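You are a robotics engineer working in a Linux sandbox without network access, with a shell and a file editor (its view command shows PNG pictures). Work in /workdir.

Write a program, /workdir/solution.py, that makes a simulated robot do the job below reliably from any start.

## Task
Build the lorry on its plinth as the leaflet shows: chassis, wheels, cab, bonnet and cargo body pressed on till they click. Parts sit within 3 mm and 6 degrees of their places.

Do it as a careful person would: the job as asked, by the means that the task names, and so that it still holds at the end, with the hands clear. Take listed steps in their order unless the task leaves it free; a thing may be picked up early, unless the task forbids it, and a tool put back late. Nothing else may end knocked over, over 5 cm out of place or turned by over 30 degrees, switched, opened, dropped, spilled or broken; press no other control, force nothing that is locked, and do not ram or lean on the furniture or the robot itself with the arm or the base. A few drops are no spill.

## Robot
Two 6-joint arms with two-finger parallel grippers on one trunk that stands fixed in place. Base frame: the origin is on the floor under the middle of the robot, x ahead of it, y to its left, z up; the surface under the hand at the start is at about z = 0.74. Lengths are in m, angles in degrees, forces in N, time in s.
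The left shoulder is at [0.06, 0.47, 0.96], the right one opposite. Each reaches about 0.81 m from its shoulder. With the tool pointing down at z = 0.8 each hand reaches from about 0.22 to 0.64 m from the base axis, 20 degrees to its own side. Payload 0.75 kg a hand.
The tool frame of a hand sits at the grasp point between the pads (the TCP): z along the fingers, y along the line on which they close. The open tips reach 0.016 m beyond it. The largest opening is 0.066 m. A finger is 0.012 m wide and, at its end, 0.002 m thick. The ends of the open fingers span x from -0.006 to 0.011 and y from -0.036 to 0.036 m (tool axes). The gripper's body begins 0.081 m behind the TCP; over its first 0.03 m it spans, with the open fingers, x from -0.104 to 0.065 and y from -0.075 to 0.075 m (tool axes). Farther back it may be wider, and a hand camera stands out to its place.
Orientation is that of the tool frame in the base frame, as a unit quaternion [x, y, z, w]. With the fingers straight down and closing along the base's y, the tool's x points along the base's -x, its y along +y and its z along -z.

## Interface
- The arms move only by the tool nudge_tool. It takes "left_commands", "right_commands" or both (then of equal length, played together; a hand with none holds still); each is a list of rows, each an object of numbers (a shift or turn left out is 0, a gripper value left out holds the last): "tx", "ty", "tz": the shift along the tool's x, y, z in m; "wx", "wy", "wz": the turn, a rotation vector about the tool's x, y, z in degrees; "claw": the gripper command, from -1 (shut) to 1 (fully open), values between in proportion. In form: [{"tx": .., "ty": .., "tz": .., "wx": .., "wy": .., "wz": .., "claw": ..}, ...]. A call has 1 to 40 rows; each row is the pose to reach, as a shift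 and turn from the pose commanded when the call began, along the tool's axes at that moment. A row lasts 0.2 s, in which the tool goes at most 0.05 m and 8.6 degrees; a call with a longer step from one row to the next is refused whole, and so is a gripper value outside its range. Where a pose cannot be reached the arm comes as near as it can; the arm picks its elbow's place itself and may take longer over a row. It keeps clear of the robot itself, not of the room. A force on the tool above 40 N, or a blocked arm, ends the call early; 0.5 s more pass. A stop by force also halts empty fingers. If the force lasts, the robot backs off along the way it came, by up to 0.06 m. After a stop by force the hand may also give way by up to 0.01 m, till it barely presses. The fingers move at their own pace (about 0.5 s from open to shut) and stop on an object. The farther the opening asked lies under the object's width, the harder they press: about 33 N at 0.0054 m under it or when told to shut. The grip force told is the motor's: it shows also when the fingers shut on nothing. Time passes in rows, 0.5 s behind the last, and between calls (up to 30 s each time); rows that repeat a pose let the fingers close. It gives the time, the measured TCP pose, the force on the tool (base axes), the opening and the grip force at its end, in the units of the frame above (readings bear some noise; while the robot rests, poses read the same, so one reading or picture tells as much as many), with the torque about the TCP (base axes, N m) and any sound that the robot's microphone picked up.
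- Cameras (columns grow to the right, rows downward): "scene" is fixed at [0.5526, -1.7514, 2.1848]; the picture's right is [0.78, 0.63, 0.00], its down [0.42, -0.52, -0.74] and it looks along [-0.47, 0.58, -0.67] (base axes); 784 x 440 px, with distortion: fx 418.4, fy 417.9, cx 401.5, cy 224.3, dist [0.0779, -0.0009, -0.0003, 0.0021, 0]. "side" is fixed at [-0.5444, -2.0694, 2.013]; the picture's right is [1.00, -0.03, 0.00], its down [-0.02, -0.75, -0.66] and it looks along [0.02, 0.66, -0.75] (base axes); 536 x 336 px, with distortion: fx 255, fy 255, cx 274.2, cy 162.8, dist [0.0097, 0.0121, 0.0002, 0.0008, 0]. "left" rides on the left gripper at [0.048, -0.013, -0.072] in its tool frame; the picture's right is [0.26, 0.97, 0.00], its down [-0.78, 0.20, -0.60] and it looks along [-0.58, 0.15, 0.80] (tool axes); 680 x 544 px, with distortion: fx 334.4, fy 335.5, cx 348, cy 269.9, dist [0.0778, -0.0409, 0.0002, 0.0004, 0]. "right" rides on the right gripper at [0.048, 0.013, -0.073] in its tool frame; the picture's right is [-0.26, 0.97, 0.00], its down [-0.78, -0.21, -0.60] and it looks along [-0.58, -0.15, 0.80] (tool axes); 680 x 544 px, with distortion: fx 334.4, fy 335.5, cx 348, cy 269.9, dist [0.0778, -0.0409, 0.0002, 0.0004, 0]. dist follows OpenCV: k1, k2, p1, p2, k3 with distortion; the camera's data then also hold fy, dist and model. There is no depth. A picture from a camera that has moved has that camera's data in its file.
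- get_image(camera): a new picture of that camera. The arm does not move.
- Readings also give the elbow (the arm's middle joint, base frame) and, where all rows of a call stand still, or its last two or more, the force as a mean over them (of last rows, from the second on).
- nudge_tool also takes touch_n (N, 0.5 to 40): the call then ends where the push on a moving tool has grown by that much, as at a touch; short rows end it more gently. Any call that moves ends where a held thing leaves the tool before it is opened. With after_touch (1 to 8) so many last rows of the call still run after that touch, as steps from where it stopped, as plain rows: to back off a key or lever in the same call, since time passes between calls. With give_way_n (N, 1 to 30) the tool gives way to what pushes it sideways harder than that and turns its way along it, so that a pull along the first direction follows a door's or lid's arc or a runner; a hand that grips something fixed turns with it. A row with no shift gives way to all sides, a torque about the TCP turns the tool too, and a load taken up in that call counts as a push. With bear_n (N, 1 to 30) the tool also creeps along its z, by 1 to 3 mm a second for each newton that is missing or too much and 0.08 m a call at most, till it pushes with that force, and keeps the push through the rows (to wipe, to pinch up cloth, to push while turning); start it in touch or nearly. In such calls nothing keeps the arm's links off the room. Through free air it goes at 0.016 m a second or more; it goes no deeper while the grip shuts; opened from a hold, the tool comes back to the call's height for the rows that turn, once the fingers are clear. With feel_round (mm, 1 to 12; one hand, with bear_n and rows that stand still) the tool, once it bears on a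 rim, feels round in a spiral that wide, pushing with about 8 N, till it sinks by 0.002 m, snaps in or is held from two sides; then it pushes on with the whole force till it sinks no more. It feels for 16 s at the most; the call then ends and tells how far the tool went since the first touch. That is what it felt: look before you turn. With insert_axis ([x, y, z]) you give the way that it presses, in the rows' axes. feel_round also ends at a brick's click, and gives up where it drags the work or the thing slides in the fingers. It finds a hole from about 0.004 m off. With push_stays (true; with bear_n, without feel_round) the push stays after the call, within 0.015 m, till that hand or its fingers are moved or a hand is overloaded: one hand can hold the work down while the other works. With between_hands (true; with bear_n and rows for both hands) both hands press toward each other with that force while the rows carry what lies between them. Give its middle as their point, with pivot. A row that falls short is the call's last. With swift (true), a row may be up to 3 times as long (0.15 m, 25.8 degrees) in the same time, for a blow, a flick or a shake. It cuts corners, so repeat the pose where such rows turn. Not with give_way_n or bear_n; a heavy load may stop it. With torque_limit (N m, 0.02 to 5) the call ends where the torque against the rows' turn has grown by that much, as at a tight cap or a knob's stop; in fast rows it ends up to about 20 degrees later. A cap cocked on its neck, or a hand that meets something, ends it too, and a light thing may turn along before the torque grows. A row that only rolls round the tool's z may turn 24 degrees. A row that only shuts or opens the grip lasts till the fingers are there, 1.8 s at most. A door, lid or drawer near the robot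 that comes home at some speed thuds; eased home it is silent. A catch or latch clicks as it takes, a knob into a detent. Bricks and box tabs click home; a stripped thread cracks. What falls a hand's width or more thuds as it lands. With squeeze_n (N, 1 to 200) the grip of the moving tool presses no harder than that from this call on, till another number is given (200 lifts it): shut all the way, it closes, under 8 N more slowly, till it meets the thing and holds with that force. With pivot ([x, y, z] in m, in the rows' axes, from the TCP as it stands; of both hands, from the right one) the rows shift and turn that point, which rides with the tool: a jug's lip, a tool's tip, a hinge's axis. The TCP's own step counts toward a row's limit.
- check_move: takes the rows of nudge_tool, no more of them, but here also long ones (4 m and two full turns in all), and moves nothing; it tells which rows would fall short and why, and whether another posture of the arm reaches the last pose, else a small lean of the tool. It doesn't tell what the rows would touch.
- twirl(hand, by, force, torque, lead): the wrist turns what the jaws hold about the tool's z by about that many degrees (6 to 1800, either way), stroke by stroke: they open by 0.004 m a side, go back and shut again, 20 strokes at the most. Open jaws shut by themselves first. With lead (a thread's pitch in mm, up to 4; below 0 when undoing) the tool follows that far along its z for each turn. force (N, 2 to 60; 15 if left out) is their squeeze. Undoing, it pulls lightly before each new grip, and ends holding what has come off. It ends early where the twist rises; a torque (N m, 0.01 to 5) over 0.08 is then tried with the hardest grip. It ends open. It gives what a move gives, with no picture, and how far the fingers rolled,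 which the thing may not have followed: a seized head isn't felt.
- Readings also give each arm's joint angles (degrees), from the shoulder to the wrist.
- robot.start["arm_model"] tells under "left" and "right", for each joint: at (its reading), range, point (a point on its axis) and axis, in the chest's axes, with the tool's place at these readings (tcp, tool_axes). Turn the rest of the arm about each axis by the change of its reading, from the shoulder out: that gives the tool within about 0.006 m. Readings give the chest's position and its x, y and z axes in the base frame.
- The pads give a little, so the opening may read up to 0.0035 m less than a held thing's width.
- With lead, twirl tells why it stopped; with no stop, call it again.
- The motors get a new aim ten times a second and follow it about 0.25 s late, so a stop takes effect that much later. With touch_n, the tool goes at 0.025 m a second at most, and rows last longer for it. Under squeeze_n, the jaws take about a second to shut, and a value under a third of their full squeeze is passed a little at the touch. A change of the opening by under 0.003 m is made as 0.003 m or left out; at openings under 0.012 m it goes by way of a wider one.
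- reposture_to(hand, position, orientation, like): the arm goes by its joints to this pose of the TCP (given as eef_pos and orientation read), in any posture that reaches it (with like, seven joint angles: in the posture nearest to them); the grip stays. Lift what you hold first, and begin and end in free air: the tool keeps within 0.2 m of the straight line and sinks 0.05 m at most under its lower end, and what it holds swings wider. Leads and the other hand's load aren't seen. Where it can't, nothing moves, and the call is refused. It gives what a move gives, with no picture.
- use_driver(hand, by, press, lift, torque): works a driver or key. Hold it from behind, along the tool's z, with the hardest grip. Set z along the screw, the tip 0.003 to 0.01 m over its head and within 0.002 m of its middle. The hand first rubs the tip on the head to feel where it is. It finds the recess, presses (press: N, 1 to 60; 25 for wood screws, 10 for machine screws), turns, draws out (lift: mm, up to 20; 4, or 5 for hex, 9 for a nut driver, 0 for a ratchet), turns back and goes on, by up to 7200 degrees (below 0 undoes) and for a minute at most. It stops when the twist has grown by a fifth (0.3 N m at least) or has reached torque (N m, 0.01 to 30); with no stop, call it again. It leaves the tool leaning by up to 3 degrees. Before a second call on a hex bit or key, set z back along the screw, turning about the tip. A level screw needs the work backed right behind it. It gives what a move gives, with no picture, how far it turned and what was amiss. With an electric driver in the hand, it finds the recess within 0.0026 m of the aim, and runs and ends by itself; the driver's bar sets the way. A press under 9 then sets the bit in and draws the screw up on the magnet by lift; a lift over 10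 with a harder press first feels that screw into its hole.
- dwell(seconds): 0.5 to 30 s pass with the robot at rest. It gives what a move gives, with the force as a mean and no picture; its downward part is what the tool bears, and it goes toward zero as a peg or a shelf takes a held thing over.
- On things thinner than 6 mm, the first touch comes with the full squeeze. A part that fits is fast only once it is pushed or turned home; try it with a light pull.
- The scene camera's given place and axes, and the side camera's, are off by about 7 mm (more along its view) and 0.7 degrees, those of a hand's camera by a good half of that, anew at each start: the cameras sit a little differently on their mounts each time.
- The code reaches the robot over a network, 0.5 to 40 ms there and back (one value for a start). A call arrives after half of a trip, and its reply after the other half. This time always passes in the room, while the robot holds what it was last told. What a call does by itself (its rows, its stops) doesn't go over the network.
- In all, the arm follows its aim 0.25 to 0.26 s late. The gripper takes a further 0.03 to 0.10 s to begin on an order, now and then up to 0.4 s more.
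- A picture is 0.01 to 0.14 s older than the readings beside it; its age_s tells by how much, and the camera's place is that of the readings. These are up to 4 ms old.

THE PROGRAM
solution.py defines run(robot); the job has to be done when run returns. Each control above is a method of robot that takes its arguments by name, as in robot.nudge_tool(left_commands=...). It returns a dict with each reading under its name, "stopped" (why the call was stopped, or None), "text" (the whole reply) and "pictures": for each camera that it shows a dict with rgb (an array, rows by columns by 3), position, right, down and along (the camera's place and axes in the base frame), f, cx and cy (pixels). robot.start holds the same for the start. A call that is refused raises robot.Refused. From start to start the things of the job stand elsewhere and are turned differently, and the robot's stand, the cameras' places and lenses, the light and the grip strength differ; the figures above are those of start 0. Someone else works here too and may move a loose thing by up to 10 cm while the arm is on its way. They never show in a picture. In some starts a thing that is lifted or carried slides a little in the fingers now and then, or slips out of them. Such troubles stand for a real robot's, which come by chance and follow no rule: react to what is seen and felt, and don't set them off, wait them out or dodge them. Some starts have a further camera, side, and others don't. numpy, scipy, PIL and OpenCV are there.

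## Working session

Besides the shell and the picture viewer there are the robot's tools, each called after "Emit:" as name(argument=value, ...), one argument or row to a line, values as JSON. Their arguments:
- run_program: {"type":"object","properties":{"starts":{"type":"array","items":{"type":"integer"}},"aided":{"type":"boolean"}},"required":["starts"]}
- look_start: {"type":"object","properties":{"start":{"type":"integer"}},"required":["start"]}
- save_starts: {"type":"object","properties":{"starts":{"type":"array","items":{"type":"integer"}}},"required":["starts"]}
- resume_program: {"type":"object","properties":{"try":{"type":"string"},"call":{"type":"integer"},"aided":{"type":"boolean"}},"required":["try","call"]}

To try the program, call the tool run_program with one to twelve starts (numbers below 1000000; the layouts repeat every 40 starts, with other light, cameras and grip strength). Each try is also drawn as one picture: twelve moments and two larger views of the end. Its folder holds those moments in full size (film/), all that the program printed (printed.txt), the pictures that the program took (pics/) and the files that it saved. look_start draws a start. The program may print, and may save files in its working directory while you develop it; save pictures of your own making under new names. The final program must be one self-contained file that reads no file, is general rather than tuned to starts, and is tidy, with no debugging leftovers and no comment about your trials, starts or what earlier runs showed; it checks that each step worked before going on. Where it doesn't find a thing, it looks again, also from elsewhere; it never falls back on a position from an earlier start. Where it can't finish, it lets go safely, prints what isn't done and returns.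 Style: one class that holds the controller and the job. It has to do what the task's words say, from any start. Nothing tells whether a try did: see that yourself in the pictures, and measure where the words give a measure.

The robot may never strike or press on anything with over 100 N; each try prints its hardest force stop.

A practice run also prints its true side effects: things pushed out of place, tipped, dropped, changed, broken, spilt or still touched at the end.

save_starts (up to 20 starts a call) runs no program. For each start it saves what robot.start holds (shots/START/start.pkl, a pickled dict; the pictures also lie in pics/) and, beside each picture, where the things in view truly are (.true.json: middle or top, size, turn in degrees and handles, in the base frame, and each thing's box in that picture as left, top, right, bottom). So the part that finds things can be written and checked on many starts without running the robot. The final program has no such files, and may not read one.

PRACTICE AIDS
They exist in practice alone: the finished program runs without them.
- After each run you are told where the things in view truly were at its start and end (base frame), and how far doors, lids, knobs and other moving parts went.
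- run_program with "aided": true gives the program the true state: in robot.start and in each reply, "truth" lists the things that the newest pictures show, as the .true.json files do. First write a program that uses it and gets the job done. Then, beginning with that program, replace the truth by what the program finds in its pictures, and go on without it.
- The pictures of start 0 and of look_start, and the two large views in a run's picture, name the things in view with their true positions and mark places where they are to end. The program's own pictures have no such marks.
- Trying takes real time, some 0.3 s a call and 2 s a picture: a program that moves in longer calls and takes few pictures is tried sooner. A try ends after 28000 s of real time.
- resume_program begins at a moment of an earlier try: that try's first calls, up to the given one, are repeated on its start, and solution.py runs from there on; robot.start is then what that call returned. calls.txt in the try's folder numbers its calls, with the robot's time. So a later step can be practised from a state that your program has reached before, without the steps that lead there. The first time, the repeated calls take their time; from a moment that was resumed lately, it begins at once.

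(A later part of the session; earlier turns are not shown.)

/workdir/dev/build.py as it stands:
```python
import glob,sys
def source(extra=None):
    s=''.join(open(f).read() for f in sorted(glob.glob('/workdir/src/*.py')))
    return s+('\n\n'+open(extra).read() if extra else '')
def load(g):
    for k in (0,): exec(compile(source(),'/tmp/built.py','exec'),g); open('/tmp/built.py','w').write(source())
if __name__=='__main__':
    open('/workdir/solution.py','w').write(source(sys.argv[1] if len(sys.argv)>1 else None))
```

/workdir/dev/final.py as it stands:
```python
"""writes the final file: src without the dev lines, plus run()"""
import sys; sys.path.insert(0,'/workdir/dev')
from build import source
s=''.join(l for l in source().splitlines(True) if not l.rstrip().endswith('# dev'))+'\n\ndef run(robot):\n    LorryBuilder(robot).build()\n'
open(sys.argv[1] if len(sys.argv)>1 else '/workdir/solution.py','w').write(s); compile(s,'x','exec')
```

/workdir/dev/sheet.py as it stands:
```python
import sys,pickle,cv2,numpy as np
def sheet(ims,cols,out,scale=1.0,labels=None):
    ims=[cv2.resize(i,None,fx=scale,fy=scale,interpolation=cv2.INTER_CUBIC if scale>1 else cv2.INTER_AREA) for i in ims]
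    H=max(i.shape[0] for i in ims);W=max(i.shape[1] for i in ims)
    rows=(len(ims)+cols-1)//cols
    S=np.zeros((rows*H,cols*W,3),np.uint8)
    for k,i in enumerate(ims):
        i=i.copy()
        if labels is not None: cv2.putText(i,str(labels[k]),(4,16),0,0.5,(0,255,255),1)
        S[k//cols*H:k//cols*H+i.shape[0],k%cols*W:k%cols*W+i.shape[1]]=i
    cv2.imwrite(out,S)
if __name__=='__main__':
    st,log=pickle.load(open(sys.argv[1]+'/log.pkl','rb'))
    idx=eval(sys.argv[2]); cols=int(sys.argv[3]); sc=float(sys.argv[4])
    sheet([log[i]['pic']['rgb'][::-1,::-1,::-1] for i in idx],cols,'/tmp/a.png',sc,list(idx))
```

```bash
cd /workdir && ls runs | tail -8 && grep -E "SETBACK|    at |again|heard: (pop|thud)|recheck|result|end: " runs/045_start92/log.txt | grep -v judge | cut -c1-200; echo; grep -h "recheck [56]" runs/045_*/log.txt | cut -c1-140; grep -h "probe" runs/045_start90/log.txt
```

```text
044_start90
044_start94
045_start83
045_start85
045_start87
045_start90
045_start92
045_start94
  158 0 chassis: SETBACK RuntimeError('injected drop') 
    at attempt><lambda>>advance>advance>fit>insert>lower>fail
  286 0 chassis: result [0.4 1.2 2.2] score 0.66 click True 
  304 5 radiator: recheck 5 colours -1907 score 0.12 seen 526 misfit 1.7 0.0 0.7 
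  304 5 radiator: recheck 6 colours -1932 score 0.12 seen 666 misfit 1.6 0.0 0.7 
  371 5 radiator: result [0.4 0.4 0.4] score 0.68 click False 
  438 6 engine: result [0.5 0.6 1.7] score 0.60 click False 
  461 6 engine: recheck 5 colours 1258 score 0.66 seen 592 misfit 0.4 0.1 0.4 
  461 6 engine: recheck 6 colours 94 score 0.52 seen 629 misfit 0.7 -0.5 0.7 
  538 7 cab: result [0.2 0.5 0.3] score 0.64 click True 
  759 9 seat: result [ 0.4 -0.1  1.3] score 0.48 click False 
  877 11 steering: result [0.7 0.2 0.6] score 0.41 click False 
  928 12 windscreen: SETBACK RuntimeError('injected theft') 
    at attempt><lambda>>advance>fail
  955 12 windscreen: recheck 5 colours 1137 score 0.63 seen 524 misfit 0.3 0.2 0.4 
  955 12 windscreen: recheck 6 colours 20 score 0.49 seen 717 misfit 0.6 -0.4 1.3 
  955 12 windscreen: recheck 9 colours 987 score 0.48 seen 390 misfit 0.4 -1.0 2.3 
  955 12 windscreen: recheck 11 colours -1111 score 0.05 seen 470 misfit 0.2 0.0 0.2 
 1159 12 windscreen: result [0.6 0.3 0.3] score 0.36 click False 
 1230 12 windscreen: result [ 0.4 -0.6  0.9] score 0.54 click False 

  336 5 radiator: recheck 5 colours -1774 score 0.14 seen 557 misfit 2.0 0.0 2.9 
  336 5 radiator: recheck 6 colours -1819 score 0.22 seen 667 misfit 1.0 -0.1 2.6 
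  500 6 engine: recheck 5 colours 1258 score 0.59 seen 618 misfit 0.4 0.2 0.5 
  500 6 engine: recheck 6 colours 110 score 0.51 seen 627 misfit 0.7 -0.3 0.8 
  991 12 windscreen: recheck 5 colours 1140 score 0.64 seen 554 misfit 0.2 0.3 1.2 
  991 12 windscreen: recheck 6 colours 92 score 0.47 seen 670 misfit 0.6 -0.0 1.2 
  303 5 radiator: recheck 5 colours -2089 score 0.15 seen 602 misfit 3.6 0.2 2.0 
  303 5 radiator: recheck 6 colours -1929 score 0.17 seen 676 misfit 4.7 0.2 5.4 
  455 6 engine: recheck 5 colours 1343 score 0.67 seen 647 misfit 0.6 0.3 0.6 
  455 6 engine: recheck 6 colours 136 score 0.51 seen 628 misfit 0.4 -0.0 0.9 
  844 12 windscreen: recheck 5 colours 1140 score 0.70 seen 587 misfit 0.2 0.2 0.3 
  844 12 windscreen: recheck 6 colours 156 score 0.51 seen 738 misfit 0.2 -0.2 0.8 
  303 5 radiator: recheck 5 colours -1885 score 0.15 seen 580 misfit 2.9 0.0 1.3 
  303 5 radiator: recheck 6 colours -1808 score 0.16 seen 623 misfit 2.9 -0.1 3.2 
  445 6 engine: recheck 5 colours 1294 score 0.61 seen 624 misfit 0.3 0.6 0.7 
  445 6 engine: recheck 6 colours 119 score 0.51 seen 621 misfit 0.5 -0.2 0.5 
  928 12 windscreen: recheck 5 colours 1025 score 0.64 seen 583 misfit 0.3 0.4 0.7 
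  928 12 windscreen: recheck 6 colours 110 score 0.49 seen 687 misfit 0.3 -0.2 0.8 
  334 5 radiator: recheck 5 colours -2046 score 0.18 seen 606 misfit 3.3 0.0 3.6 
  334 5 radiator: recheck 6 colours -1931 score 0.21 seen 650 misfit 5.2 0.7 7.3 
  545 6 engine: recheck 5 colours 1376 score 0.67 seen 643 misfit 0.4 0.1 0.5 
  545 6 engine: recheck 6 colours 108 score 0.54 seen 638 misfit 0.6 -0.3 0.8 
  979 12 windscreen: recheck 5 colours 1094 score 0.66 seen 552 misfit 0.2 0.4 0.3 
  979 12 windscreen: recheck 6 colours 117 score 0.52 seen 702 misfit 0.3 -0.0 0.8 
  304 5 radiator: recheck 5 colours -1907 score 0.12 seen 526 misfit 1.7 0.0 0.7 
  304 5 radiator: recheck 6 colours -1932 score 0.12 seen 666 misfit 1.6 0.0 0.7 
  461 6 engine: recheck 5 colours 1258 score 0.66 seen 592 misfit 0.4 0.1 0.4 
  461 6 engine: recheck 6 colours 94 score 0.52 seen 629 misfit 0.7 -0.5 0.7 
  955 12 windscreen: recheck 5 colours 1137 score 0.63 seen 524 misfit 0.3 0.2 0.4 
  955 12 windscreen: recheck 6 colours 20 score 0.49 seen 717 misfit 0.6 -0.4 1.3 
  473 5 radiator: recheck 5 colours -1968 score 0.20 seen 635 misfit 3.8 -0.2 3.6 
  473 5 radiator: recheck 6 colours -1841 score 0.21 seen 577 misfit 1.9 -0.6 6.6 
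  580 6 engine: recheck 5 colours 1424 score 0.72 seen 614 misfit 0.4 0.4 0.5 
  716 6 engine: recheck 5 colours 1349 score 0.68 seen 627 misfit 0.4 0.4 0.6 
  716 6 engine: recheck 6 colours 106 score 0.54 seen 617 misfit 0.7 -0.0 0.7 
 1272 12 windscreen: recheck 5 colours 998 score 0.64 seen 620 misfit 0.4 0.4 1.6 
 1272 12 windscreen: recheck 6 colours 129 score 0.52 seen 708 misfit 0.5 0.1 1.0 
  334 5 radiator: probe 5 present False 
  334 5 radiator: probe 6 present False 
  545 6 engine: probe 5 present True 
  545 6 engine: probe 6 present True 
```

```bash
cd /workdir && cat /tmp/last.py | head -30; ls runs/045_start92 | head -20; ls runs/045_start92/pics | tail -5; tail -30 runs/045_start92/log.txt | cut -c1-250
```

```text
import cv2,glob,os,sys,numpy as np
ims=[]
for d in sys.argv[1:]:
    files=sorted((p for p in glob.glob(f'/workdir/runs/{d}/pics/*.png') if '/000_' not in p),key=lambda p:int(os.path.basename(p).split('_')[0]))
    k=-1
    im=cv2.imread(files[k]); im=(255*(im/255.)**0.75).astype(np.uint8); cv2.putText(im,d,(5,30),0,0.9,(0,255,0),2); ims.append(cv2.resize(im,(476,381),interpolation=cv2.INTER_AREA))
ims+=[ims[0]*0]*(-len(ims)%4)
cv2.imwrite('/tmp/last.png',np.vstack([np.hstack(ims[k:k+4]) for k in range(0,len(ims),4)]))
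calls.pkl
calls.txt
film
film.png
log.txt
ov013.jpg
ov014.jpg
ov015.jpg
ov016.jpg
ov017.jpg
ov018.jpg
ov019.jpg
ov020.jpg
ov021.jpg
ov022.jpg
ov023.jpg
ov024.jpg
ov025.jpg
ov026.jpg
ov027.jpg
867_left.png
871_right.json
871_right.png
872_left.json
872_left.png
  #766 nudge_ r n5 [ 1.9  0.4 24.5] F[ 1.2 -0.1 -0.6] w27.6 g0 head pan, tilt: [19.2, 45.5]
  #767 nudge_ r n3 [ 0.2 -0.   0.1] F[-1.9 -0.4 -0.7] w27.6 g0 head pan, tilt: [19.2, 45.5]
  look [152] tool [ 0.2  0.1 -0.5] plinth [-0.  0. -0.] righ:0.74/432 wind:0.59/363 roof:0.78/139 carg:0.51/136 drum:0.51/187 whee:0.26/60 tail:0.72/150
  #770 nudge_ r n4 [ 0.2  0.1 20.3] F[3.3 0.9 0.2] w27.6 g0 head pan, tilt: [19.2, 45.5]
  look [153] tool [-0.  -0.1  0.2] plinth [-0.  0. -0.] righ:0.73/399 wind:0.57/384 roof:0.79/164 carg:0.49/95 drum:0.46/103 tail:0.70/152
  #773 nudge_ r n2 [0. 0. 0.] F[-0.7 -0.6 -0.2] w2.8 g33 head pan, tilt: [19.2, 45.5]
  #774 nudge_ r n5 [ 15.1  -0.4 -26.4] F[ 1.9  0.3 -0.2] w2.8 g33 head pan, tilt: [19.2, 45.5]
  #775 nudge_ r n22 [ 308.6 -187.9   78.5] F[-3.  -3.7 -0.5] w2.8 g33 head pan, tilt: [19.2, 45.5]
  look [154] tool [ 1.   0.3 -1. ] plinth [0.2 0.3 0. ] hand [-0.1 -0.   0.  -0.1 -0.1 -0.2] left:0.77/262 righ:0.58/78 plin:0.65/1443 wind:0.64/231 roof:0.68/181 drum:0.69/198
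  #778 nudge_ l n2 [0. 0. 0.] F[1.3 0.1 0.4] w66.0 g0 head pan, tilt: [19.2, 45.5]
  #779 nudge_ l n16 [  19.3 -293.7  108.5] F[-1.   0.3 -0.5] w66.0 g0 head pan, tilt: [19.2, 45.5]
  look [155, 156] tool [ 0.3  0.  -0.2] plinth [ 0.1 -0.1 -0. ] hand [-0.1 -0.   0.   0.1  0.2  0.1] left:0.75/265 righ:0.56/242 plin:0.60/3258 whee:0.44/109 whee:0.40/101 seat:0.33/204 stee:0.34/41 wind:0.64/433 roof:0.67/178 carg:0.55/257 drum:0.53
  #783 nudge_ r n4 [-6.4  0.5 11. ] F[-1.1 -1.9 -1.1] w2.8 g33 head pan, tilt: [19.2, 45.5]
  #784 nudge_ r n3 [ 0.3  0.  -0.3] F[ 0.1  0.4 -0.4] w2.8 g33 head pan, tilt: [19.2, 45.5]
  look [157, 158] tool [ 0.2 -0.1 -0.2] plinth [0. 0. 0.] hand [-0.  -0.   0.1  0.1  0.1  0. ] left:0.78/245 righ:0.55/245 plin:0.61/3202 whee:0.47/109 whee:0.45/101 seat:0.40/169 wind:0.65/438 roof:0.67/176 carg:0.57/255 drum:0.67/212
 1203 12 windscreen: before [ 0.3  0.2 16.1] [ 0.1  0.1 -0.2]
        truth: est-true rel. plinth [-0.   0.7 -0.6] tilt 0 (plinth [ 6.7 -1.6  0.3])
  creep e12 n24 (left/aside/press) 14.4/0.9/0 13.2/0.4/0 13.2/0.5/1 13.2/0.8/2 13.1/0.9/2 12.8/0.8/2 12.6/0.7/1 12.4/0.6/1 12.0/0.5/1 11.7/0.6/1 11.3/0.4/0 8.7/0.7/0 7.0/0.3/0 5.0/0.4/0 3.4/0.1/0 3.1/0.1/3 1.2/0.5/3 0.3/0.2/3 -0.2/0.3/2 -0.7/0.2/1 -0
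  look [159, 160] tool [ 0.  -0.3 -0.1] plinth [0.  0.1 0. ] hand [ 0.2  0.  -0.2  0.  -0.4 -0.1] left:0.79/218 righ:0.58/222 plin:0.61/3323 whee:0.44/109 whee:0.42/101 seat:0.39/199 wind:0.59/352 roof:0.77/75 carg:0.56/261 drum:0.67/231
 1224 12 windscreen: crept [ 0.3  0.4 -0.3] [-0.2  0.   0.2]
        truth: est-true rel. plinth [-0.1  0.1 -0.1] tilt 0 (plinth [ 6.8 -1.6  0.3])
  #816 nudge_ r n2 [0. 0. 0.] F[0.4 0.  0.4] w15.8 g0 head pan, tilt: [19.2, 45.5]
  #817 nudge_ r n6 [  6.    0.7 -56. ] F[2.4 2.7 0.6] w15.8 g0 head pan, tilt: [19.2, 45.5]
  look [161, 162] tool [-0.5  0.7  0.1] plinth [ 0.1 -0.1 -0. ] left:0.72/196 righ:0.53/331 plin:0.61/3989 whee:0.45/109 whee:0.40/101 seat:0.43/204 wind:0.54/500 roof:0.69/53 carg:0.54/550 drum:0.58/52 drum:0.61/55 whee:0.40/68 tail:0.53/49
 1230 12 windscreen: result [ 0.4 -0.6  0.9] score 0.54 click False 
        truth: est-true rel. plinth [-0.  -0.2 -0.3] tilt 0 (plinth [ 6.8 -1.6  0.3])
  #823 nudge_ l n10 [  1.6  -0.4 -44.6] F[-0.1  0.4 -1.3] w66.0 g0 head pan, tilt: [19.2, 45.5]
  #825 nudge_ r n10 [ -0.8  -0.5 -44.7] F[-0.3 -1.2  0.3] w15.8 g0 head pan, tilt: [19.2, 45.5]
  #826 nudge_ l n16 [ 205.6  103.4 -167.9] F[-1.   0.3  0.6] w66.0 g0 head pan, tilt: [19.2, 45.5]
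  #827 nudge_ r n23 [-402.9  -69.2 -322.8] F[ 1.2 -0.2  2.1] w15.8 g0 head pan, tilt: [19.2, 45.5]
```

```bash
cd /workdir && grep -A1 "1159 12" runs/045_start92/log.txt | cut -c1-200; python3 /tmp/last.py 045_start92 045_start90 045_start94 045_start83; python3 dev/final.py; awk 'length>120' solution.py | wc -l; grep -c "# dev" solution.py; wc -l solution.py; cp solution.py dev/bak/final_046.py; cp -r src dev/bak/src_046; diff dev/bak/final_041.py solution.py | head -220
```

```text
 1159 12 windscreen: search steering from 0.36 [0. 0. 0.] [0. 0. 0.]
  look [149, 150] tool [ 0.1  0.3 -0.2] plinth [ 0.  0. -0.] left:0.71/347 righ:0.36/141 plin:0.61/3337 engi:0.41/283 stee:0.36/351 roof:0.70/264 carg:0.63/712 drum:0.47/121
 1159 12 windscreen: result [0.6 0.3 0.3] score 0.36 click False 
        truth: est-true rel. plinth [-0.9 -0.8 -0.3] tilt 0 (plinth [ 6.4 -1.9  0.3])
 1159 12 windscreen: plan right 1.2 regrasp False hands 0 [ 0.  -9.1 37.6] [-110.4 -110.4  -29.6]
  #761 nudge_ l n27 [ -54.7  395.4 -112.2] F[0.7 0.9 0.2] w35.2 g0 head pan, tilt: [19.2, 45.5]
0
0
2577 solution.py
318c318
< PASSAGES = {8: (10, 6, 0, 0), 9: (15, 9, 5, 0), 10: (13.5, 9, 1.1, 5), 11: (13.5, 9, -1.5, -4), 14: (14, 8, 5, 0)}
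---
> PASSAGES = {8: (10, 6, 0, 0), 9: (19, 9, -3, 5), 10: (19, 9, -3, -4), 11: (21, 9, 4, 0), 14: (14, 8, 5, 0)}
325,326c325,326
<          ('bonnet', (-96.8, 0, 51.8), 0, 50), ('steering', (-42.5, -20.9, 66.7), 0, 36),
<          ('seat', (-18.9, -20.8, 66.7), 0, 63), ('seat', (-18.9, 20.8, 66.7), 0, 63),
---
>          ('bonnet', (-96.8, 0, 51.8), 0, 50), ('seat', (-18.9, -20.8, 66.7), 0, 63),
>          ('seat', (-18.9, 20.8, 66.7), 0, 63), ('steering', (-42.5, -20.9, 66.7), 0, 36),
333c333
< ROAD_WHEELS, CAB, ROOF = (1, 2, 3, 4), 7, 13
---
> ROAD_WHEELS, CAB, IN_CAB, ROOF = (1, 2, 3, 4), 7, (9, 10, 11), 13
335c335
< FINDING_ORDER = (1, 2, 3, 4, 12, 19, 0, 7, 8, 15, 13, 18, 16, 17, 14, 6, 5, 10, 11, 9)
---
> FINDING_ORDER = (1, 2, 3, 4, 12, 19, 0, 7, 8, 15, 13, 18, 16, 17, 14, 6, 5, 9, 10, 11)
772c772
<         self.snaps, self.pops, self.sprung, self.undone = 0, 0, np.zeros((2, 3)), []
---
>         self.snaps, self.pops, self.sprung, self.upset, self.undone = 0, 0, np.zeros((2, 3)), False, []
1215,1217c1215,1220
<         """Keeps a part as found if its best fit is good, and as sure if no other comes near."""
<         body.found = fits[0].score > 0.35 and fits[0].colours > 0
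<         body.sure = body.found and (len(fits) == 1 or fits[1].rating < margin * fits[0].rating)
---
>         """Keeps a part as found if its best fit is good, and as sure if no other comes near.
> 
>         On a backdrop of the part's own colour, its edges alone have to tell."""
>         best = fits[0]
>         body.found = best.score > 0.35 and best.colours > 0 or best.score > 0.5 and best.rating > 80
>         body.sure = body.found and (len(fits) == 1 or fits[1].rating < margin * best.rating)
1271a1275,1283
>     def lose(self, body):
>         """Expects a part that has left the fingers on the first thing below it."""
>         self.attach(body, None)
>         form, body.found, body.sure = body.form, False, False
>         underside = form.aspects.points[(DIRECTIONS @ body.T[2, :3]).argmin()] + centre(form)
>         poses = pose(np.outer(np.arange(0, body.T[2, 3] - TABLE + 0.01, 0.002), -Z)) @ body.T
>         free = np.cumprod(clearance(self.obstacles(), poses, underside, 0.0, 0.001) > 0).sum()
>         body.T = pose(-Z * 0.002 * free) @ body.T
> 
1275c1287,1288
<         last = np.r_[self.middle(body)[:2], TABLE + 0.02]
---
>         last, goal = np.r_[self.middle(body)[:2], TABLE + 0.02], self.place(self.parts.index(body))
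>         likely = [body.T] + [goal] * int(np.linalg.norm((goal - body.T)[:2, 3]) < 0.05)
1280c1293
<                 fits = self.identify(body, views, self.places(spot, radius), [body.T], True)
---
>                 fits = self.identify(body, views, self.places(spot, radius), likely, True)
1378c1391
<             if rounds and abs(change[1]) < 0.6:
---
>             if rounds and off < BLOCKED and abs(change[1]) < 0.6:
2184,2186c2197,2198
<         _, pegs, *shift = np.array(PASSAGES.get(index, (0,) * 4)) / 1000
<         offset = np.r_[np.multiply(shift, level > pegs + 0.0041), level]
<         return self.place(index) @ pose(offset) @ twin @ inverse(arm.held.T)
---
>         end, _, *shift = np.array(PASSAGES.get(index, (0,) * 4)) / 1000
>         return self.place(index) @ pose(np.r_[np.multiply(shift, level >= end), level]) @ twin @ inverse(arm.held.T)
2222c2234,2235
<         for top, level, tolerances in stages[not end:]:
---
>         for mouth, level, tolerances in stages[not end:]:
>             top = max(mouth, end - 0.005)
2227c2240
<                 self.creep(arm, self.aim(index, arm, twin, level), body.T[:3, 3], -up, top - level)
---
>                 self.creep(arm, self.aim(index, arm, twin, level), body.T[:3, 3], -up, mouth - level)
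2333c2346,2350
<         body.T, body.fitted = inverse(self.where(body.parent)) @ self.place(index), True
---
>         self.accept(index)
> 
>     def accept(self, index):
>         body, carrier = self.parts[index], self.carrier(index)
>         body.parent, body.T, body.fitted = carrier, inverse(self.where(carrier)) @ self.place(index), True
2335a2353,2367
>     def recheck(self, index, views):
>         """Takes a step back if some views show that its part is gone or clearly off its place."""
>         body = self.parts[index]
>         body.hidden = True
>         for view in views:
>             self.mask(view)
>         body.hidden = False
>         fit, = self.identify(body, views, poses=[self.place(index)])
>         aside, height, angle = self.misfit(index)
>         moved = fit.score > 0.35 and (max(aside, height) > 0.004 or angle > 10)
>         if moved or fit.colours < -0.8 * fit.seen and fit.score < 0.33:
>             body.fitted, body.sure, body.found = False, False, moved
>         else:
>             self.accept(index)
> 
2399a2432,2439
>     def final_ratings(self, index, out):
>         """Both arms' ratings of a part's grasps at its place; in the cab, the camera must not hang near the bonnet."""
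>         body = self.parts[index]
>         ends = self.both_ratings(body, self.place(index), out, DROP_PLAY)
>         for rating in ends if index in IN_CAB else ():
>             rating.costs[body.form.grasps.tools[:, 2, 0] < -0.55] = np.inf
>         return ends
> 
2417,2418c2457
<         goal = self.place(index)
<         out = goal[:3, 2] * (STEPS[index][3] / 1000 + 0.015)
---
>         out = self.place(index)[:3, 2] * (STEPS[index][3] / 1000 + 0.015)
2422c2461
<         ends = self.both_ratings(body, goal, out, DROP_PLAY)
---
>         ends = self.final_ratings(index, out)
2453,2454c2492
<                 arm.held.found = arm.held.sure = False
<                 self.attach(arm.held, None)
---
>                 self.lose(arm.held)
2473a2512
>             self.upset = True
2483a2523,2540
>     def mend(self, spot):
>         """Looks at the uncovered parts near a spot that merely sit on their pegs, and refits any that came off."""
>         suspects = [index for index, body in enumerate(self.parts)
>                     if body.fitted and index not in CLICKS and np.linalg.norm(self.middle(body) - spot) < 0.08
>                     and cast(self.items([body]), self.middle(body), Z[None]).item[0] < 0]
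>         views = suspects and self.look_round(np.mean([self.middle(self.parts[k]) for k in suspects], 0), 0.2)
>         for index in suspects:
>             self.recheck(index, views)
>         for index in suspects:
>             self.persist(lambda: self.fit(index), lambda: self.parts[index].fitted, 4)
> 
>     def advance(self, index):
>         """One go at a step, after mending what a setback may have done around its place."""
>         if self.upset:
>             self.mend(self.place(index)[:3, 3])
>         self.upset = False
>         self.fit(index)
> 
2489c2546
<             if not self.persist(lambda: self.fit(index), lambda: body.fitted, 8):
---
>             if not self.persist(lambda: self.advance(index), lambda: body.fitted, 8):
```

View /tmp/last.png

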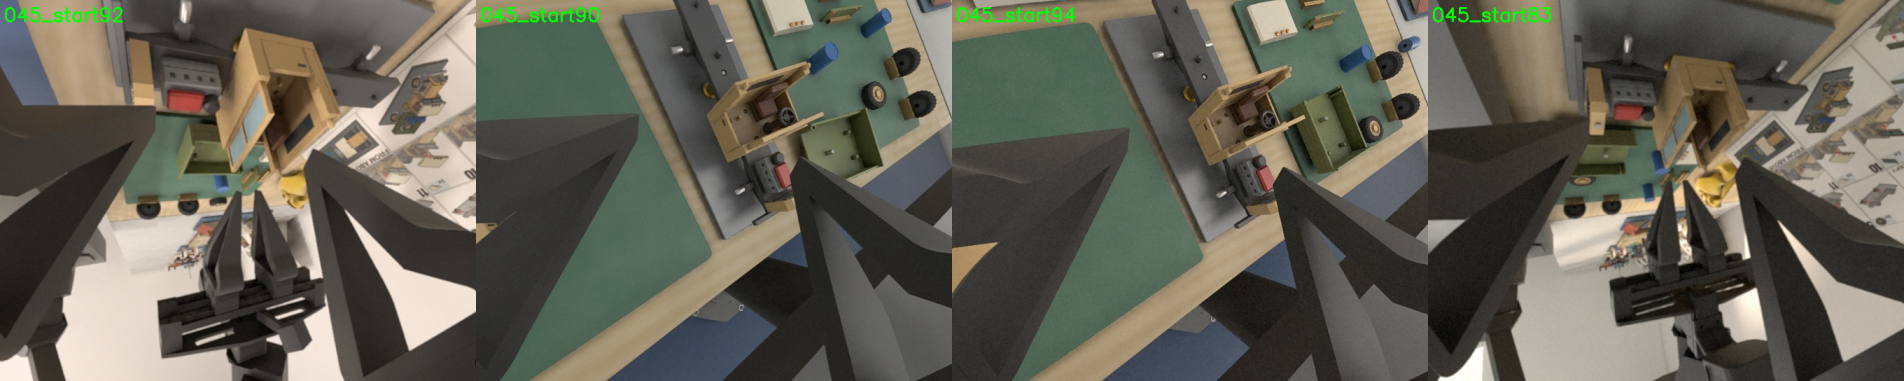

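Emit:
run_program(
  starts=[96,97,98,99,100,101,102,103],
)

```text
start 96: the program ran to its end; ended at 2645 s after 1889 calls; force stops 0; side effects: none; picture: runs/046_start96/film.png
truly, at the start (base frame, m): slate plinth middle [0.527, 0.055, 0.768], turned -90.0 degrees; lorry engine middle [0.388, 0.317, 0.765], turned -90.0 degrees; lorry radiator middle [0.401, 0.362, 0.77], turned 149.0 degrees; lorry seat middle [0.475, 0.502, 0.767], turned -49.0 degrees; steering column middle [0.547, 0.353, 0.767], turned -84.0 degrees; lorry windscreen middle [0.646, -0.265, 0.767], turned -92.0 degrees; cab roof middle [0.583, -0.131, 0.756], turned 0.0 degrees; lorry fuel tank middle [0.632, 0.443, 0.763], turned -90.0 degrees; oil drum middle [0.546, -0.058, 0.761], turned -165.0 degrees; oil drum middle [0.387, -0.278, 0.769], turned 85.0 degrees; tailgate middle [0.604, -0.264, 0.761], turned -92.0 degrees; lorry chassis middle [0.508, 0.217, 0.764], turned -90.0 degrees; lorry cab middle [0.628, 0.335, 0.787], turned -90.0 degrees; lorry bonnet middle [0.477, 0.351, 0.773], turned -90.0 degrees; cargo body middle [0.434, -0.122, 0.772], turned -116.0 degrees; lorry wheel middle [0.392, 0.453, 0.774], turned 150.0 degrees
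truly, at the end (base frame, m): slate plinth middle [0.52, 0.076, 0.768], turned -91.0 degrees; lorry engine middle [0.423, 0.078, 0.815], turned -91.0 degrees; lorry radiator middle [0.388, 0.078, 0.82], turned 89.0 degrees; lorry seat middle [0.501, 0.097, 0.829], turned -91.0 degrees; lorry windscreen middle [0.463, 0.077, 0.851], turned -91.0 degrees; cab roof middle [0.488, 0.077, 0.878], turned -91.0 degrees; lorry fuel tank middle [0.53, 0.077, 0.813], turned 89.0 degrees; oil drum middle [0.569, 0.054, 0.835], turned -66.0 degrees; oil drum middle [0.57, 0.098, 0.835], turned 44.0 degrees; tailgate middle [0.659, 0.075, 0.827], turned -91.0 degrees; lorry chassis middle [0.518, 0.077, 0.79], turned -91.0 degrees; lorry cab middle [0.489, 0.077, 0.838], turned -91.0 degrees; lorry bonnet middle [0.423, 0.078, 0.817], turned -91.0 degrees; cargo body middle [0.605, 0.075, 0.822], turned -91.0 degrees; lorry wheel middle [0.42, 0.119, 0.781], turned -1.0 degrees; lorry wheel middle [0.605, 0.117, 0.781], turned 179.0 degrees
Setback: the bonnet is not where it was
Setback: the fingers cannot get at the windscreen
The lorry is built.

start 97: the program ran to its end; ended at 2633 s after 1969 calls; force stops 0; side effects: none; picture: runs/046_start97/film.png
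truly, at the start (base frame, m): slate plinth middle [0.456, 0.024, 0.768], turned -88.0 degrees; lorry engine middle [0.338, 0.317, 0.765], turned -90.0 degrees; lorry radiator middle [0.341, 0.4, 0.77], turned 8.0 degrees; lorry seat middle [0.492, 0.453, 0.77], turned -63.0 degrees; lorry seat middle [0.417, 0.523, 0.753], turned -75.0 degrees; steering column middle [0.52, 0.395, 0.767], turned -110.0 degrees; lorry windscreen middle [0.6, -0.253, 0.767], turned -90.0 degrees; cab roof middle [0.578, -0.131, 0.756], turned -90.0 degrees; lorry fuel tank middle [0.582, 0.443, 0.763], turned -90.0 degrees; oil drum middle [0.505, -0.127, 0.769], turned 19.0 degrees; oil drum middle [0.338, -0.301, 0.769], turned 27.0 degrees; tailgate middle [0.558, -0.253, 0.761], turned -90.0 degrees; lorry chassis middle [0.458, 0.217, 0.764], turned -90.0 degrees; lorry cab middle [0.578, 0.335, 0.787], turned -90.0 degrees; lorry bonnet middle [0.429, 0.333, 0.773], turned 75.0 degrees; cargo body middle [0.372, -0.133, 0.772], turned -90.0 degrees
truly, at the end (base frame, m): slate plinth middle [0.454, 0.056, 0.768], turned -88.0 degrees; lorry engine middle [0.357, 0.053, 0.815], turned -88.0 degrees; lorry radiator middle [0.322, 0.052, 0.82], turned -88.0 degrees; lorry seat middle [0.435, 0.035, 0.829], turned -88.0 degrees; lorry seat middle [0.434, 0.076, 0.829], turned -88.0 degrees; lorry windscreen middle [0.397, 0.054, 0.851], turned -88.0 degrees; cab roof middle [0.422, 0.055, 0.878], turned -88.0 degrees; lorry fuel tank middle [0.464, 0.056, 0.813], turned 92.0 degrees; oil drum middle [0.503, 0.079, 0.835], turned 139.0 degrees; oil drum middle [0.504, 0.036, 0.835], turned 144.0 degrees; tailgate middle [0.593, 0.061, 0.827], turned -88.0 degrees; lorry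 chassis middle [0.452, 0.056, 0.79], turned -88.0 degrees; lorry cab middle [0.423, 0.055, 0.838], turned -88.0 degrees; lorry bonnet middle [0.357, 0.053, 0.817], turned -88.0 degrees; cargo body middle [0.539, 0.059, 0.822], turned -88.0 degrees; lorry wheel middle [0.352, 0.094, 0.781], turned 2.0 degrees
Setback: the fingers cannot get at the cab
Setback: stopped in row 5 (right hand): the held thing left the tool; the commanded pose is now the measured one
The lorry is built.

start 98: the program ran to its end; ended at 4366 s after 2751 calls; force stops 1, the hardest at 40 N; side effects: none; picture: runs/046_start98/film.png
truly, at the start (base frame, m): slate plinth middle [0.458, 0.056, 0.768], turned -87.0 degrees; lorry engine middle [0.358, 0.311, 0.765], turned 153.0 degrees; lorry radiator middle [0.332, 0.387, 0.77], turned -90.0 degrees; lorry seat middle [0.531, 0.506, 0.766], turned 170.0 degrees; lorry seat middle [0.511, 0.405, 0.77], turned -131.0 degrees; steering column middle [0.497, 0.359, 0.767], turned -102.0 degrees; lorry windscreen middle [0.572, -0.249, 0.767], turned -90.0 degrees; cab roof middle [0.548, -0.088, 0.756], turned -165.0 degrees; lorry fuel tank middle [0.614, 0.446, 0.763], turned -179.0 degrees; oil drum middle [0.458, -0.09, 0.769], turned 146.0 degrees; oil drum middle [0.579, -0.338, 0.769], turned -156.0 degrees; tailgate middle [0.53, -0.249, 0.761], turned -90.0 degrees; lorry chassis middle [0.458, 0.217, 0.764], turned -90.0 degrees; lorry cab middle [0.578, 0.335, 0.787], turned -90.0 degrees; lorry bonnet middle [0.427, 0.351, 0.773], turned -90.0 degrees; cargo body middle [0.319, -0.127, 0.772], turned 159.0 degrees
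truly, at the end (base frame, m): slate plinth middle [0.453, 0.087, 0.768], turned -87.0 degrees; lorry engine middle [0.357, 0.081, 0.815], turned -87.0 degrees; lorry radiator middle [0.322, 0.079, 0.82], turned -87.0 degrees; lorry seat middle [0.433, 0.106, 0.829], turned -86.0 degrees; lorry windscreen middle [0.396, 0.084, 0.851], turned -86.0 degrees; cab roof middle [0.422, 0.085, 0.878], turned -86.0 degrees; lorry fuel tank middle [0.464, 0.088, 0.813], turned -87.0 degrees; oil drum middle [0.501, 0.112, 0.835], turned 61.0 degrees; oil drum middle [0.504, 0.068, 0.835], turned -114.0 degrees; tailgate middle [0.592, 0.096, 0.827], turned -86.0 degrees; lorry chassis middle [0.451, 0.087, 0.79], turned -87.0 degrees; lorry cab middle [0.422, 0.085, 0.838], turned -86.0 degrees; lorry bonnet middle [0.356, 0.081, 0.817], turned -87.0 degrees; cargo body middle [0.538, 0.092, 0.822], turned -86.0 degrees; lorry wheel middle [0.351, 0.122, 0.781], turned 4.0 degrees; lorry wheel middle [0.535, 0.133, 0.781], turned -177.0 degrees
Setback: stopped in row 3 (left hand): the force on the tool passed its limit at 40 N (the readings are from after the stop); the commanded pose is now the measured one
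Setback: the wheel is not seated
Setback: the fingers cannot get at the wheel
Setback: the radiator has caught on something
Setback: the fingers cannot get at the cab
Setback: the fingers cannot get at the cab
Setback: the cab is not where it was
Setback: the fingers cannot get at the cab
Setback: the cab is not where it was
Setback: the steering is nowhere to be seen
Setback: the fingers cannot get at the seat
Setback: the drum is not where it was
Setback: stopped in row 7 (right hand): the held thing left the tool; the commanded pose is now the measured one
The lorry is built.

start 99: the program ran to its end; ended at 2721 s after 2134 calls; force stops 0; side effects: none; picture: runs/046_start99/film.png
truly, at the start (base frame, m): slate plinth middle [0.465, 0.1, 0.768], turned -91.0 degrees; lorry engine middle [0.316, 0.356, 0.765], turned -155.0 degrees; lorry radiator middle [0.377, 0.567, 0.75], turned 109.0 degrees; lorry seat middle [0.358, 0.432, 0.77], turned 107.0 degrees; lorry seat middle [0.492, 0.521, 0.77], turned 170.0 degrees; steering column middle [0.501, 0.366, 0.767], turned -170.0 degrees; lorry windscreen middle [0.6, -0.203, 0.767], turned -90.0 degrees; cab roof middle [0.578, -0.081, 0.756], turned -90.0 degrees; lorry fuel tank middle [0.582, 0.493, 0.763], turned -90.0 degrees; oil drum middle [0.52, -0.059, 0.769], turned 90.0 degrees; oil drum middle [0.51, -0.237, 0.769], turned 96.0 degrees; tailgate middle [0.558, -0.203, 0.761], turned -90.0 degrees; lorry chassis middle [0.458, 0.267, 0.764], turned -90.0 degrees; lorry cab middle [0.578, 0.385, 0.787], turned -90.0 degrees; lorry bonnet middle [0.427, 0.401, 0.773], turned -90.0 degrees; cargo body middle [0.365, -0.059, 0.772], turned -68.0 degrees
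truly, at the end (base frame, m): slate plinth middle [0.46, 0.101, 0.768], turned -90.0 degrees; lorry radiator middle [0.328, 0.102, 0.82], turned -90.0 degrees; lorry seat middle [0.441, 0.122, 0.829], turned -90.0 degrees; lorry windscreen middle [0.403, 0.102, 0.851], turned -90.0 degrees; cab roof middle [0.429, 0.101, 0.878], turned -90.0 degrees; lorry fuel tank middle [0.471, 0.101, 0.813], turned 90.0 degrees; oil drum middle [0.51, 0.079, 0.835], turned -174.0 degrees; oil drum middle [0.51, 0.123, 0.835], turned -105.0 degrees; tailgate middle [0.599, 0.101, 0.827], turned -90.0 degrees; lorry chassis middle [0.458, 0.101, 0.79], turned -90.0 degrees; lorry cab middle [0.429, 0.101, 0.838], turned -90.0 degrees; lorry bonnet middle [0.363, 0.102, 0.817], turned -90.0 degrees; cargo body middle [0.545, 0.101, 0.822], turned -90.0 degrees; lorry wheel middle [0.36, 0.143, 0.781], turned 0.0 degrees; lorry wheel middle [0.545, 0.142, 0.781], turned 180.0 degrees; lorry wheel middle [0.36, 0.061, 0.781], turned 180.0 degrees
The lorry is built.

start 100: the program ran to its end; ended at 3081 s after 1755 calls; force stops 0; side effects: none; picture: runs/046_start100/film.png
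truly, at the start (base frame, m): slate plinth middle [0.564, 0.053, 0.768], turned -84.0 degrees; lorry engine middle [0.42, 0.307, 0.765], turned 145.0 degrees; lorry radiator middle [0.432, 0.387, 0.77], turned -90.0 degrees; lorry seat middle [0.469, 0.547, 0.747], turned -173.0 degrees; lorry seat middle [0.591, 0.457, 0.77], turned 133.0 degrees; steering column middle [0.608, 0.323, 0.767], turned -90.0 degrees; lorry windscreen middle [0.7, -0.253, 0.767], turned -90.0 degrees; cab roof middle [0.667, -0.097, 0.756], turned -178.0 degrees; lorry fuel tank middle [0.682, 0.443, 0.763], turned -90.0 degrees; oil drum middle [0.563, -0.102, 0.769], turned -63.0 degrees; oil drum middle [0.508, -0.226, 0.769], turned 40.0 degrees; tailgate middle [0.658, -0.253, 0.761], turned -90.0 degrees; lorry chassis middle [0.558, 0.217, 0.764], turned -90.0 degrees; lorry cab middle [0.678, 0.335, 0.787], turned -90.0 degrees; lorry bonnet middle [0.527, 0.351, 0.773], turned -90.0 degrees; cargo body middle [0.472, -0.133, 0.772], turned -90.0 degrees
truly, at the end (base frame, m): slate plinth middle [0.567, 0.079, 0.768], turned -85.0 degrees; lorry engine middle [0.471, 0.071, 0.815], turned -85.0 degrees; lorry radiator middle [0.435, 0.067, 0.82], turned 95.0 degrees; lorry seat middle [0.55, 0.057, 0.829], turned -84.0 degrees; lorry seat middle [0.546, 0.099, 0.829], turned -87.0 degrees; steering column middle [0.61, 0.326, 0.767], turned -89.0 degrees; lorry windscreen middle [0.7, -0.249, 0.767], turned -90.0 degrees; cab roof middle [0.668, -0.093, 0.756], turned -178.0 degrees; lorry fuel tank middle [0.682, 0.446, 0.763], turned -89.0 degrees; oil drum middle [0.563, -0.098, 0.769], turned -63.0 degrees; oil drum middle [0.509, -0.222, 0.769], turned 40.0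 degrees; tailgate middle [0.658, -0.249, 0.761], turned -90.0 degrees; lorry chassis middle [0.565, 0.079, 0.79], turned -85.0 degrees; lorry cab middle [0.536, 0.077, 0.838], turned -85.0 degrees; lorry bonnet middle [0.47, 0.071, 0.817], turned -85.0 degrees; cargo body middle [0.473, -0.129, 0.772], turned -90.0 degrees
Setback: the seat is not seated
Setback: the seat is nowhere to be seen
Setback: the seat is nowhere to be seen
Setback: the seat is nowhere to be seen
Setback: the seat is nowhere to be seen
Setback: the seat is nowhere to be seen
Setback: the seat is nowhere to be seen
Setback: no way to press
Not done: step 11 (seat), step 12 (steering), step 13 (windscreen), step 14 (roof), step 15 (tank), step 16 (cargo), step 17 (drum), step 18 (drum), step 19 (wheel), step 20 (tailgate)

start 101: the program ran to its end; ended at 2637 s after 2017 calls; force stops 0; side effects: none; picture: runs/046_start101/film.png
truly, at the start (base frame, m): slate plinth middle [0.475, 0.046, 0.768], turned -89.0 degrees; lorry engine middle [0.312, 0.298, 0.765], turned -52.0 degrees; lorry radiator middle [0.368, 0.303, 0.77], turned -87.0 degrees; lorry seat middle [0.405, 0.504, 0.767], turned -53.0 degrees; lorry seat middle [0.508, 0.395, 0.77], turned -90.0 degrees; steering column middle [0.365, 0.363, 0.767], turned -72.0 degrees; lorry windscreen middle [0.594, -0.26, 0.767], turned -89.0 degrees; cab roof middle [0.57, -0.139, 0.756], turned -89.0 degrees; lorry fuel tank middle [0.607, 0.449, 0.763], turned 106.0 degrees; oil drum middle [0.486, -0.094, 0.769], turned 21.0 degrees; oil drum middle [0.565, -0.397, 0.769], turned 98.0 degrees; tailgate middle [0.552, -0.261, 0.761], turned -89.0 degrees; lorry chassis middle [0.471, 0.203, 0.764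], turned -85.0 degrees; lorry cab middle [0.578, 0.335, 0.787], turned -90.0 degrees; lorry bonnet middle [0.427, 0.351, 0.773], turned -90.0 degrees; cargo body middle [0.374, -0.138, 0.772], turned 168.0 degrees
truly, at the end (base frame, m): slate plinth middle [0.478, 0.08, 0.768], turned -89.0 degrees; lorry engine middle [0.383, 0.079, 0.815], turned -89.0 degrees; lorry radiator middle [0.347, 0.078, 0.82], turned -89.0 degrees; lorry seat middle [0.459, 0.1, 0.829], turned -90.0 degrees; lorry seat middle [0.46, 0.059, 0.829], turned -89.0 degrees; steering column middle [0.435, 0.058, 0.827], turned 132.0 degrees; lorry windscreen middle [0.422, 0.079, 0.851], turned -89.0 degrees; cab roof middle [0.447, 0.079, 0.878], turned -89.0 degrees; lorry fuel tank middle [0.489, 0.08, 0.813], turned -89.0 degrees; oil drum middle [0.528, 0.102, 0.835], turned -69.0 degrees; oil drum middle [0.528, 0.058, 0.835], turned -125.0 degrees; tailgate middle [0.617, 0.082, 0.827], turned -89.0 degrees; lorry chassis middle [0.476, 0.08, 0.79], turned -89.0 degrees; lorry cab middle [0.447, 0.079, 0.838], turned -89.0 degrees; lorry bonnet middle [0.381, 0.079, 0.817], turned -89.0 degrees; cargo body middle [0.563, 0.081, 0.822], turned -89.0 degrees
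The lorry is built.

start 102: the program ran to its end; ended at 2636 s after 1935 calls; force stops 0; side effects: none; picture: runs/046_start102/film.png
truly, at the start (base frame, m): slate plinth middle [0.451, 0.057, 0.768], turned -93.0 degrees; lorry engine middle [0.338, 0.317, 0.765], turned -90.0 degrees; lorry radiator middle [0.318, 0.396, 0.77], turned 25.0 degrees; lorry seat middle [0.536, 0.433, 0.77], turned -138.0 degrees; lorry seat middle [0.321, 0.518, 0.752], turned 26.0 degrees; steering column middle [0.487, 0.386, 0.767], turned -91.0 degrees; lorry windscreen middle [0.6, -0.253, 0.767], turned -90.0 degrees; cab roof middle [0.578, -0.131, 0.756], turned -90.0 degrees; lorry fuel tank middle [0.582, 0.443, 0.763], turned -90.0 degrees; oil drum middle [0.471, -0.095, 0.769], turned -158.0 degrees; oil drum middle [0.543, -0.375, 0.769], turned 94.0 degrees; tailgate middle [0.558, -0.253, 0.761], turned -90.0 degrees; lorry chassis middle [0.458, 0.217, 0.764], turned -90.0 degrees; lorry cab middle [0.578, 0.335, 0.787], turned -90.0 degrees; lorry bonnet middle [0.427, 0.351, 0.773], turned -90.0 degrees; cargo body middle [0.372, -0.133, 0.772], turned -90.0 degrees
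truly, at the end (base frame, m): slate plinth middle [0.445, 0.074, 0.768], turned -91.0 degrees; lorry engine middle [0.349, 0.076, 0.815], turned -91.0 degrees; lorry radiator middle [0.313, 0.077, 0.82], turned -91.0 degrees; lorry seat middle [0.427, 0.095, 0.829], turned -91.0 degrees; steering column middle [0.402, 0.054, 0.827], turned 159.0 degrees; lorry windscreen middle [0.388, 0.075, 0.851], turned -91.0 degrees; cab roof middle [0.414, 0.075, 0.878], turned -91.0 degrees; lorry fuel tank middle [0.456, 0.074, 0.813], turned 89.0 degrees; oil drum middle [0.496, 0.095, 0.835], turned 119.0 degrees; oil drum middle [0.495, 0.051, 0.835], turned -107.0 degrees; tailgate middle [0.584, 0.071, 0.827], turned -91.0 degrees; lorry chassis middle [0.443, 0.074, 0.79], turned -91.0 degrees; lorry cab middle [0.414, 0.075, 0.838], turned -91.0 degrees; lorry bonnet middle [0.348, 0.076, 0.817], turned -91.0 degrees; cargo body middle [0.53, 0.072, 0.822], turned -91.0 degrees; lorry wheel middle [0.346, 0.117, 0.781], turned -1.0 degrees
Setback: stopped in row 4 (left hand): the held thing left the tool; the commanded pose is now the measured one
Setback: stopped in row 7 (left hand): the held thing left the tool; the commanded pose is now the measured one
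The lorry is built.

start 103: the program ran to its end; ended at 2539 s after 1944 calls; force stops 0; side effects: none; picture: runs/046_start103/film.png
truly, at the start (base frame, m): slate plinth middle [0.458, 0.057, 0.768], turned -86.0 degrees; lorry engine middle [0.34, 0.303, 0.765], turned -79.0 degrees; lorry radiator middle [0.312, 0.372, 0.77], turned -123.0 degrees; lorry seat middle [0.508, 0.457, 0.77], turned -90.0 degrees; lorry seat middle [0.541, 0.409, 0.77], turned -80.0 degrees; steering column middle [0.501, 0.342, 0.767], turned -147.0 degrees; lorry windscreen middle [0.586, -0.264, 0.767], turned -91.0 degrees; cab roof middle [0.566, -0.123, 0.756], turned -88.0 degrees; lorry fuel tank middle [0.618, 0.445, 0.763], turned -122.0 degrees; oil drum middle [0.504, -0.118, 0.769], turned -74.0 degrees; oil drum middle [0.566, -0.352, 0.769], turned 113.0 degrees; tailgate middle [0.544, -0.263, 0.761], turned -91.0 degrees; lorry chassis middle [0.458, 0.217, 0.764], turned -90.0 degrees; lorry cab middle [0.578, 0.335, 0.787], turned -90.0 degrees; lorry bonnet middle [0.427, 0.351, 0.773], turned -90.0 degrees; cargo body middle [0.361, -0.139, 0.772], turned -91.0 degrees
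truly, at the end (base frame, m): slate plinth middle [0.453, 0.085, 0.768], turned -88.0 degrees; lorry radiator middle [0.321, 0.079, 0.82], turned 92.0 degrees; lorry seat middle [0.433, 0.104, 0.829], turned -88.0 degrees; lorry windscreen middle [0.396, 0.082, 0.851], turned -88.0 degrees; cab roof middle [0.422, 0.083, 0.878], turned -88.0 degrees; lorry fuel tank middle [0.464, 0.085, 0.813], turned 92.0 degrees; oil drum middle [0.502, 0.108, 0.835], turned -74.0 degrees; oil drum middle [0.504, 0.064, 0.835], turned -88.0 degrees; tailgate middle [0.592, 0.09, 0.827], turned -87.0 degrees; lorry chassis middle [0.451, 0.084, 0.79], turned -88.0 degrees; lorry cab middle [0.422, 0.083, 0.838], turned -88.0 degrees; lorry bonnet middle [0.356, 0.08, 0.817], turned -87.0 degrees; cargo body middle [0.538, 0.088, 0.822], turned -87.0 degrees; lorry wheel middle [0.351, 0.121, 0.781], turned 2.0 degrees; lorry wheel middle [0.536, 0.129, 0.781], turned -178.0 degrees; lorry wheel middle [0.355, 0.039, 0.781], turned 3.0 degrees
Setback: the steering is not where it was
The lorry is built.
```

```bash
cd /workdir && cmp solution.py dev/bak/final_046.py; ls runs/046_start100 | head; cat runs/046_start100/printed.txt; grep -n -i "snap\|pop\|thud\|heard" runs/046_start100/calls.txt | cut -c1-200 | head -30; sed -n '1000,1004p' runs/046_start100/calls.txt | cut -c1-250; ls runs/046_start100/pics/*.png | wc -l; cat /tmp/sheet.py; cat /tmp/strip.py; cat /tmp/pick.py
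```

```text
calls.txt
film
film.png
pics
printed.txt
solution.py
Setback: the seat is not seated
Setback: the seat is nowhere to be seen
Setback: the seat is nowhere to be seen
Setback: the seat is nowhere to be seen
Setback: the seat is nowhere to be seen
Setback: the seat is nowhere to be seen
Setback: the seat is nowhere to be seen
Setback: no way to press
Not done: step 11 (seat), step 12 (steering), step 13 (windscreen), step 14 (roof), step 15 (tank), step 16 (cargo), step 17 (drum), step 18 (drum), step 19 (wheel), step 20 (tailgate)
1000 1436.8 s nudge_tool
1001 1437.8 s dwell
1002 1437.8 s get_image
1003 1437.8 s get_image
1004 1441.8 s nudge_tool
330
import cv2,glob,os,sys,numpy as np
d=sys.argv[1]; lo,hi=int(sys.argv[2]),int(sys.argv[3])
files=sorted((p for p in glob.glob(f'/workdir/runs/{d}/pics/*.png') if '/000_' not in p),key=lambda p:int(os.path.basename(p).split('_')[0]))
times=[l.split()[1] for l in open(f'/workdir/runs/{d}/calls.txt') if 'get_image' in l]
ims=[]
for p,t in zip(files,times):
    n=int(os.path.basename(p).split('_')[0])
    if lo<=n<=hi:
        im=cv2.imread(p); im=(255*(im/255.)**0.75).astype(np.uint8); cv2.putText(im,os.path.basename(p)[:-4]+' '+t,(5,30),0,1.0,(0,255,0),2); ims.append(cv2.resize(im,(400,320),interpolation=cv2.INTER_AREA))
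ims+=[ims[0]*0]*(-len(ims)%4)
cv2.imwrite('/tmp/sheet.png',np.vstack([np.hstack(ims[k:k+4]) for k in range(0,len(ims),4)]))
import cv2,glob,os,sys,numpy as np
d=sys.argv[1]; lo,hi,e=int(sys.argv[2]),int(sys.argv[3]),int(sys.argv[4])
files=sorted((p for p in glob.glob(f'/workdir/runs/{d}/pics/*.png') if '/000_' not in p),key=lambda p:int(os.path.basename(p).split('_')[0]))
files=[p for p in files if lo<=int(os.path.basename(p).split('_')[0])<=hi][::e]
ims=[]
for p in files:
    im=cv2.imread(p); im=(255*(im/255.)**0.75).astype(np.uint8); im=im[0:400,90:590].copy(); cv2.putText(im,os.path.basename(p)[:-4],(5,40),0,1.4,(0,255,0),3); ims.append(cv2.resize(im,(225,180),interpolation=cv2.INTER_AREA))
ims+=[ims[0]*0]*(-len(ims)%8)
cv2.imwrite('/tmp/strip.png',np.vstack([np.hstack(ims[k:k+8]) for k in range(0,len(ims),8)])); print(len(ims))
import cv2,glob,os,sys,numpy as np
d=sys.argv[1]; rs=[tuple(map(int,a.split('-'))) for a in sys.argv[2:]]
files=sorted((p for p in glob.glob(f'/workdir/runs/{d}/pics/*.png') if '/000_' not in p),key=lambda p:int(os.path.basename(p).split('_')[0]))
files=[p for p in files if any(r[0]<=int(os.path.basename(p).split('_')[0])<=r[-1] for r in rs)]
ims=[]
for p in files:
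    im=cv2.imread(p); im=(255*(im/255.)**0.65).astype(np.uint8); im=im[0:440,120:580].copy(); cv2.putText(im,os.path.basename(p)[:-4],(5,25),0,0.8,(0,255,0),2); ims.append(im)
ims+=[ims[0]*0]*(-len(ims)%4)
cv2.imwrite('/tmp/pick.png',np.vstack([np.hstack(ims[k:k+4]) for k in range(0,len(ims),4)])); print(len(ims))
```

```bash
cd /workdir && ls -l --time-style=full-iso runs/046_start*/film.png dev/bak/final_046.py | cut -c24-; ls runs/046_start100/pics/*.png | xargs -n1 basename | sort -n | tail -1; python3 /tmp/strip.py 046_start100 1150 1500 1
```

```text
t  146363 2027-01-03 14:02:00.554992355 +0000 dev/bak/final_046.py
t 1129901 1970-01-01 00:00:00.000000000 +0000 runs/046_start100/film.png
t 1226473 1970-01-01 00:00:00.000000000 +0000 runs/046_start101/film.png
t 1182923 1970-01-01 00:00:00.000000000 +0000 runs/046_start102/film.png
t 1072290 1970-01-01 00:00:00.000000000 +0000 runs/046_start103/film.png
t 1165373 1970-01-01 00:00:00.000000000 +0000 runs/046_start96/film.png
t 1152351 1970-01-01 00:00:00.000000000 +0000 runs/046_start97/film.png
t 1158491 1970-01-01 00:00:00.000000000 +0000 runs/046_start98/film.png
t 1185644 1970-01-01 00:00:00.000000000 +0000 runs/046_start99/film.png
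1820_left.png
72
```

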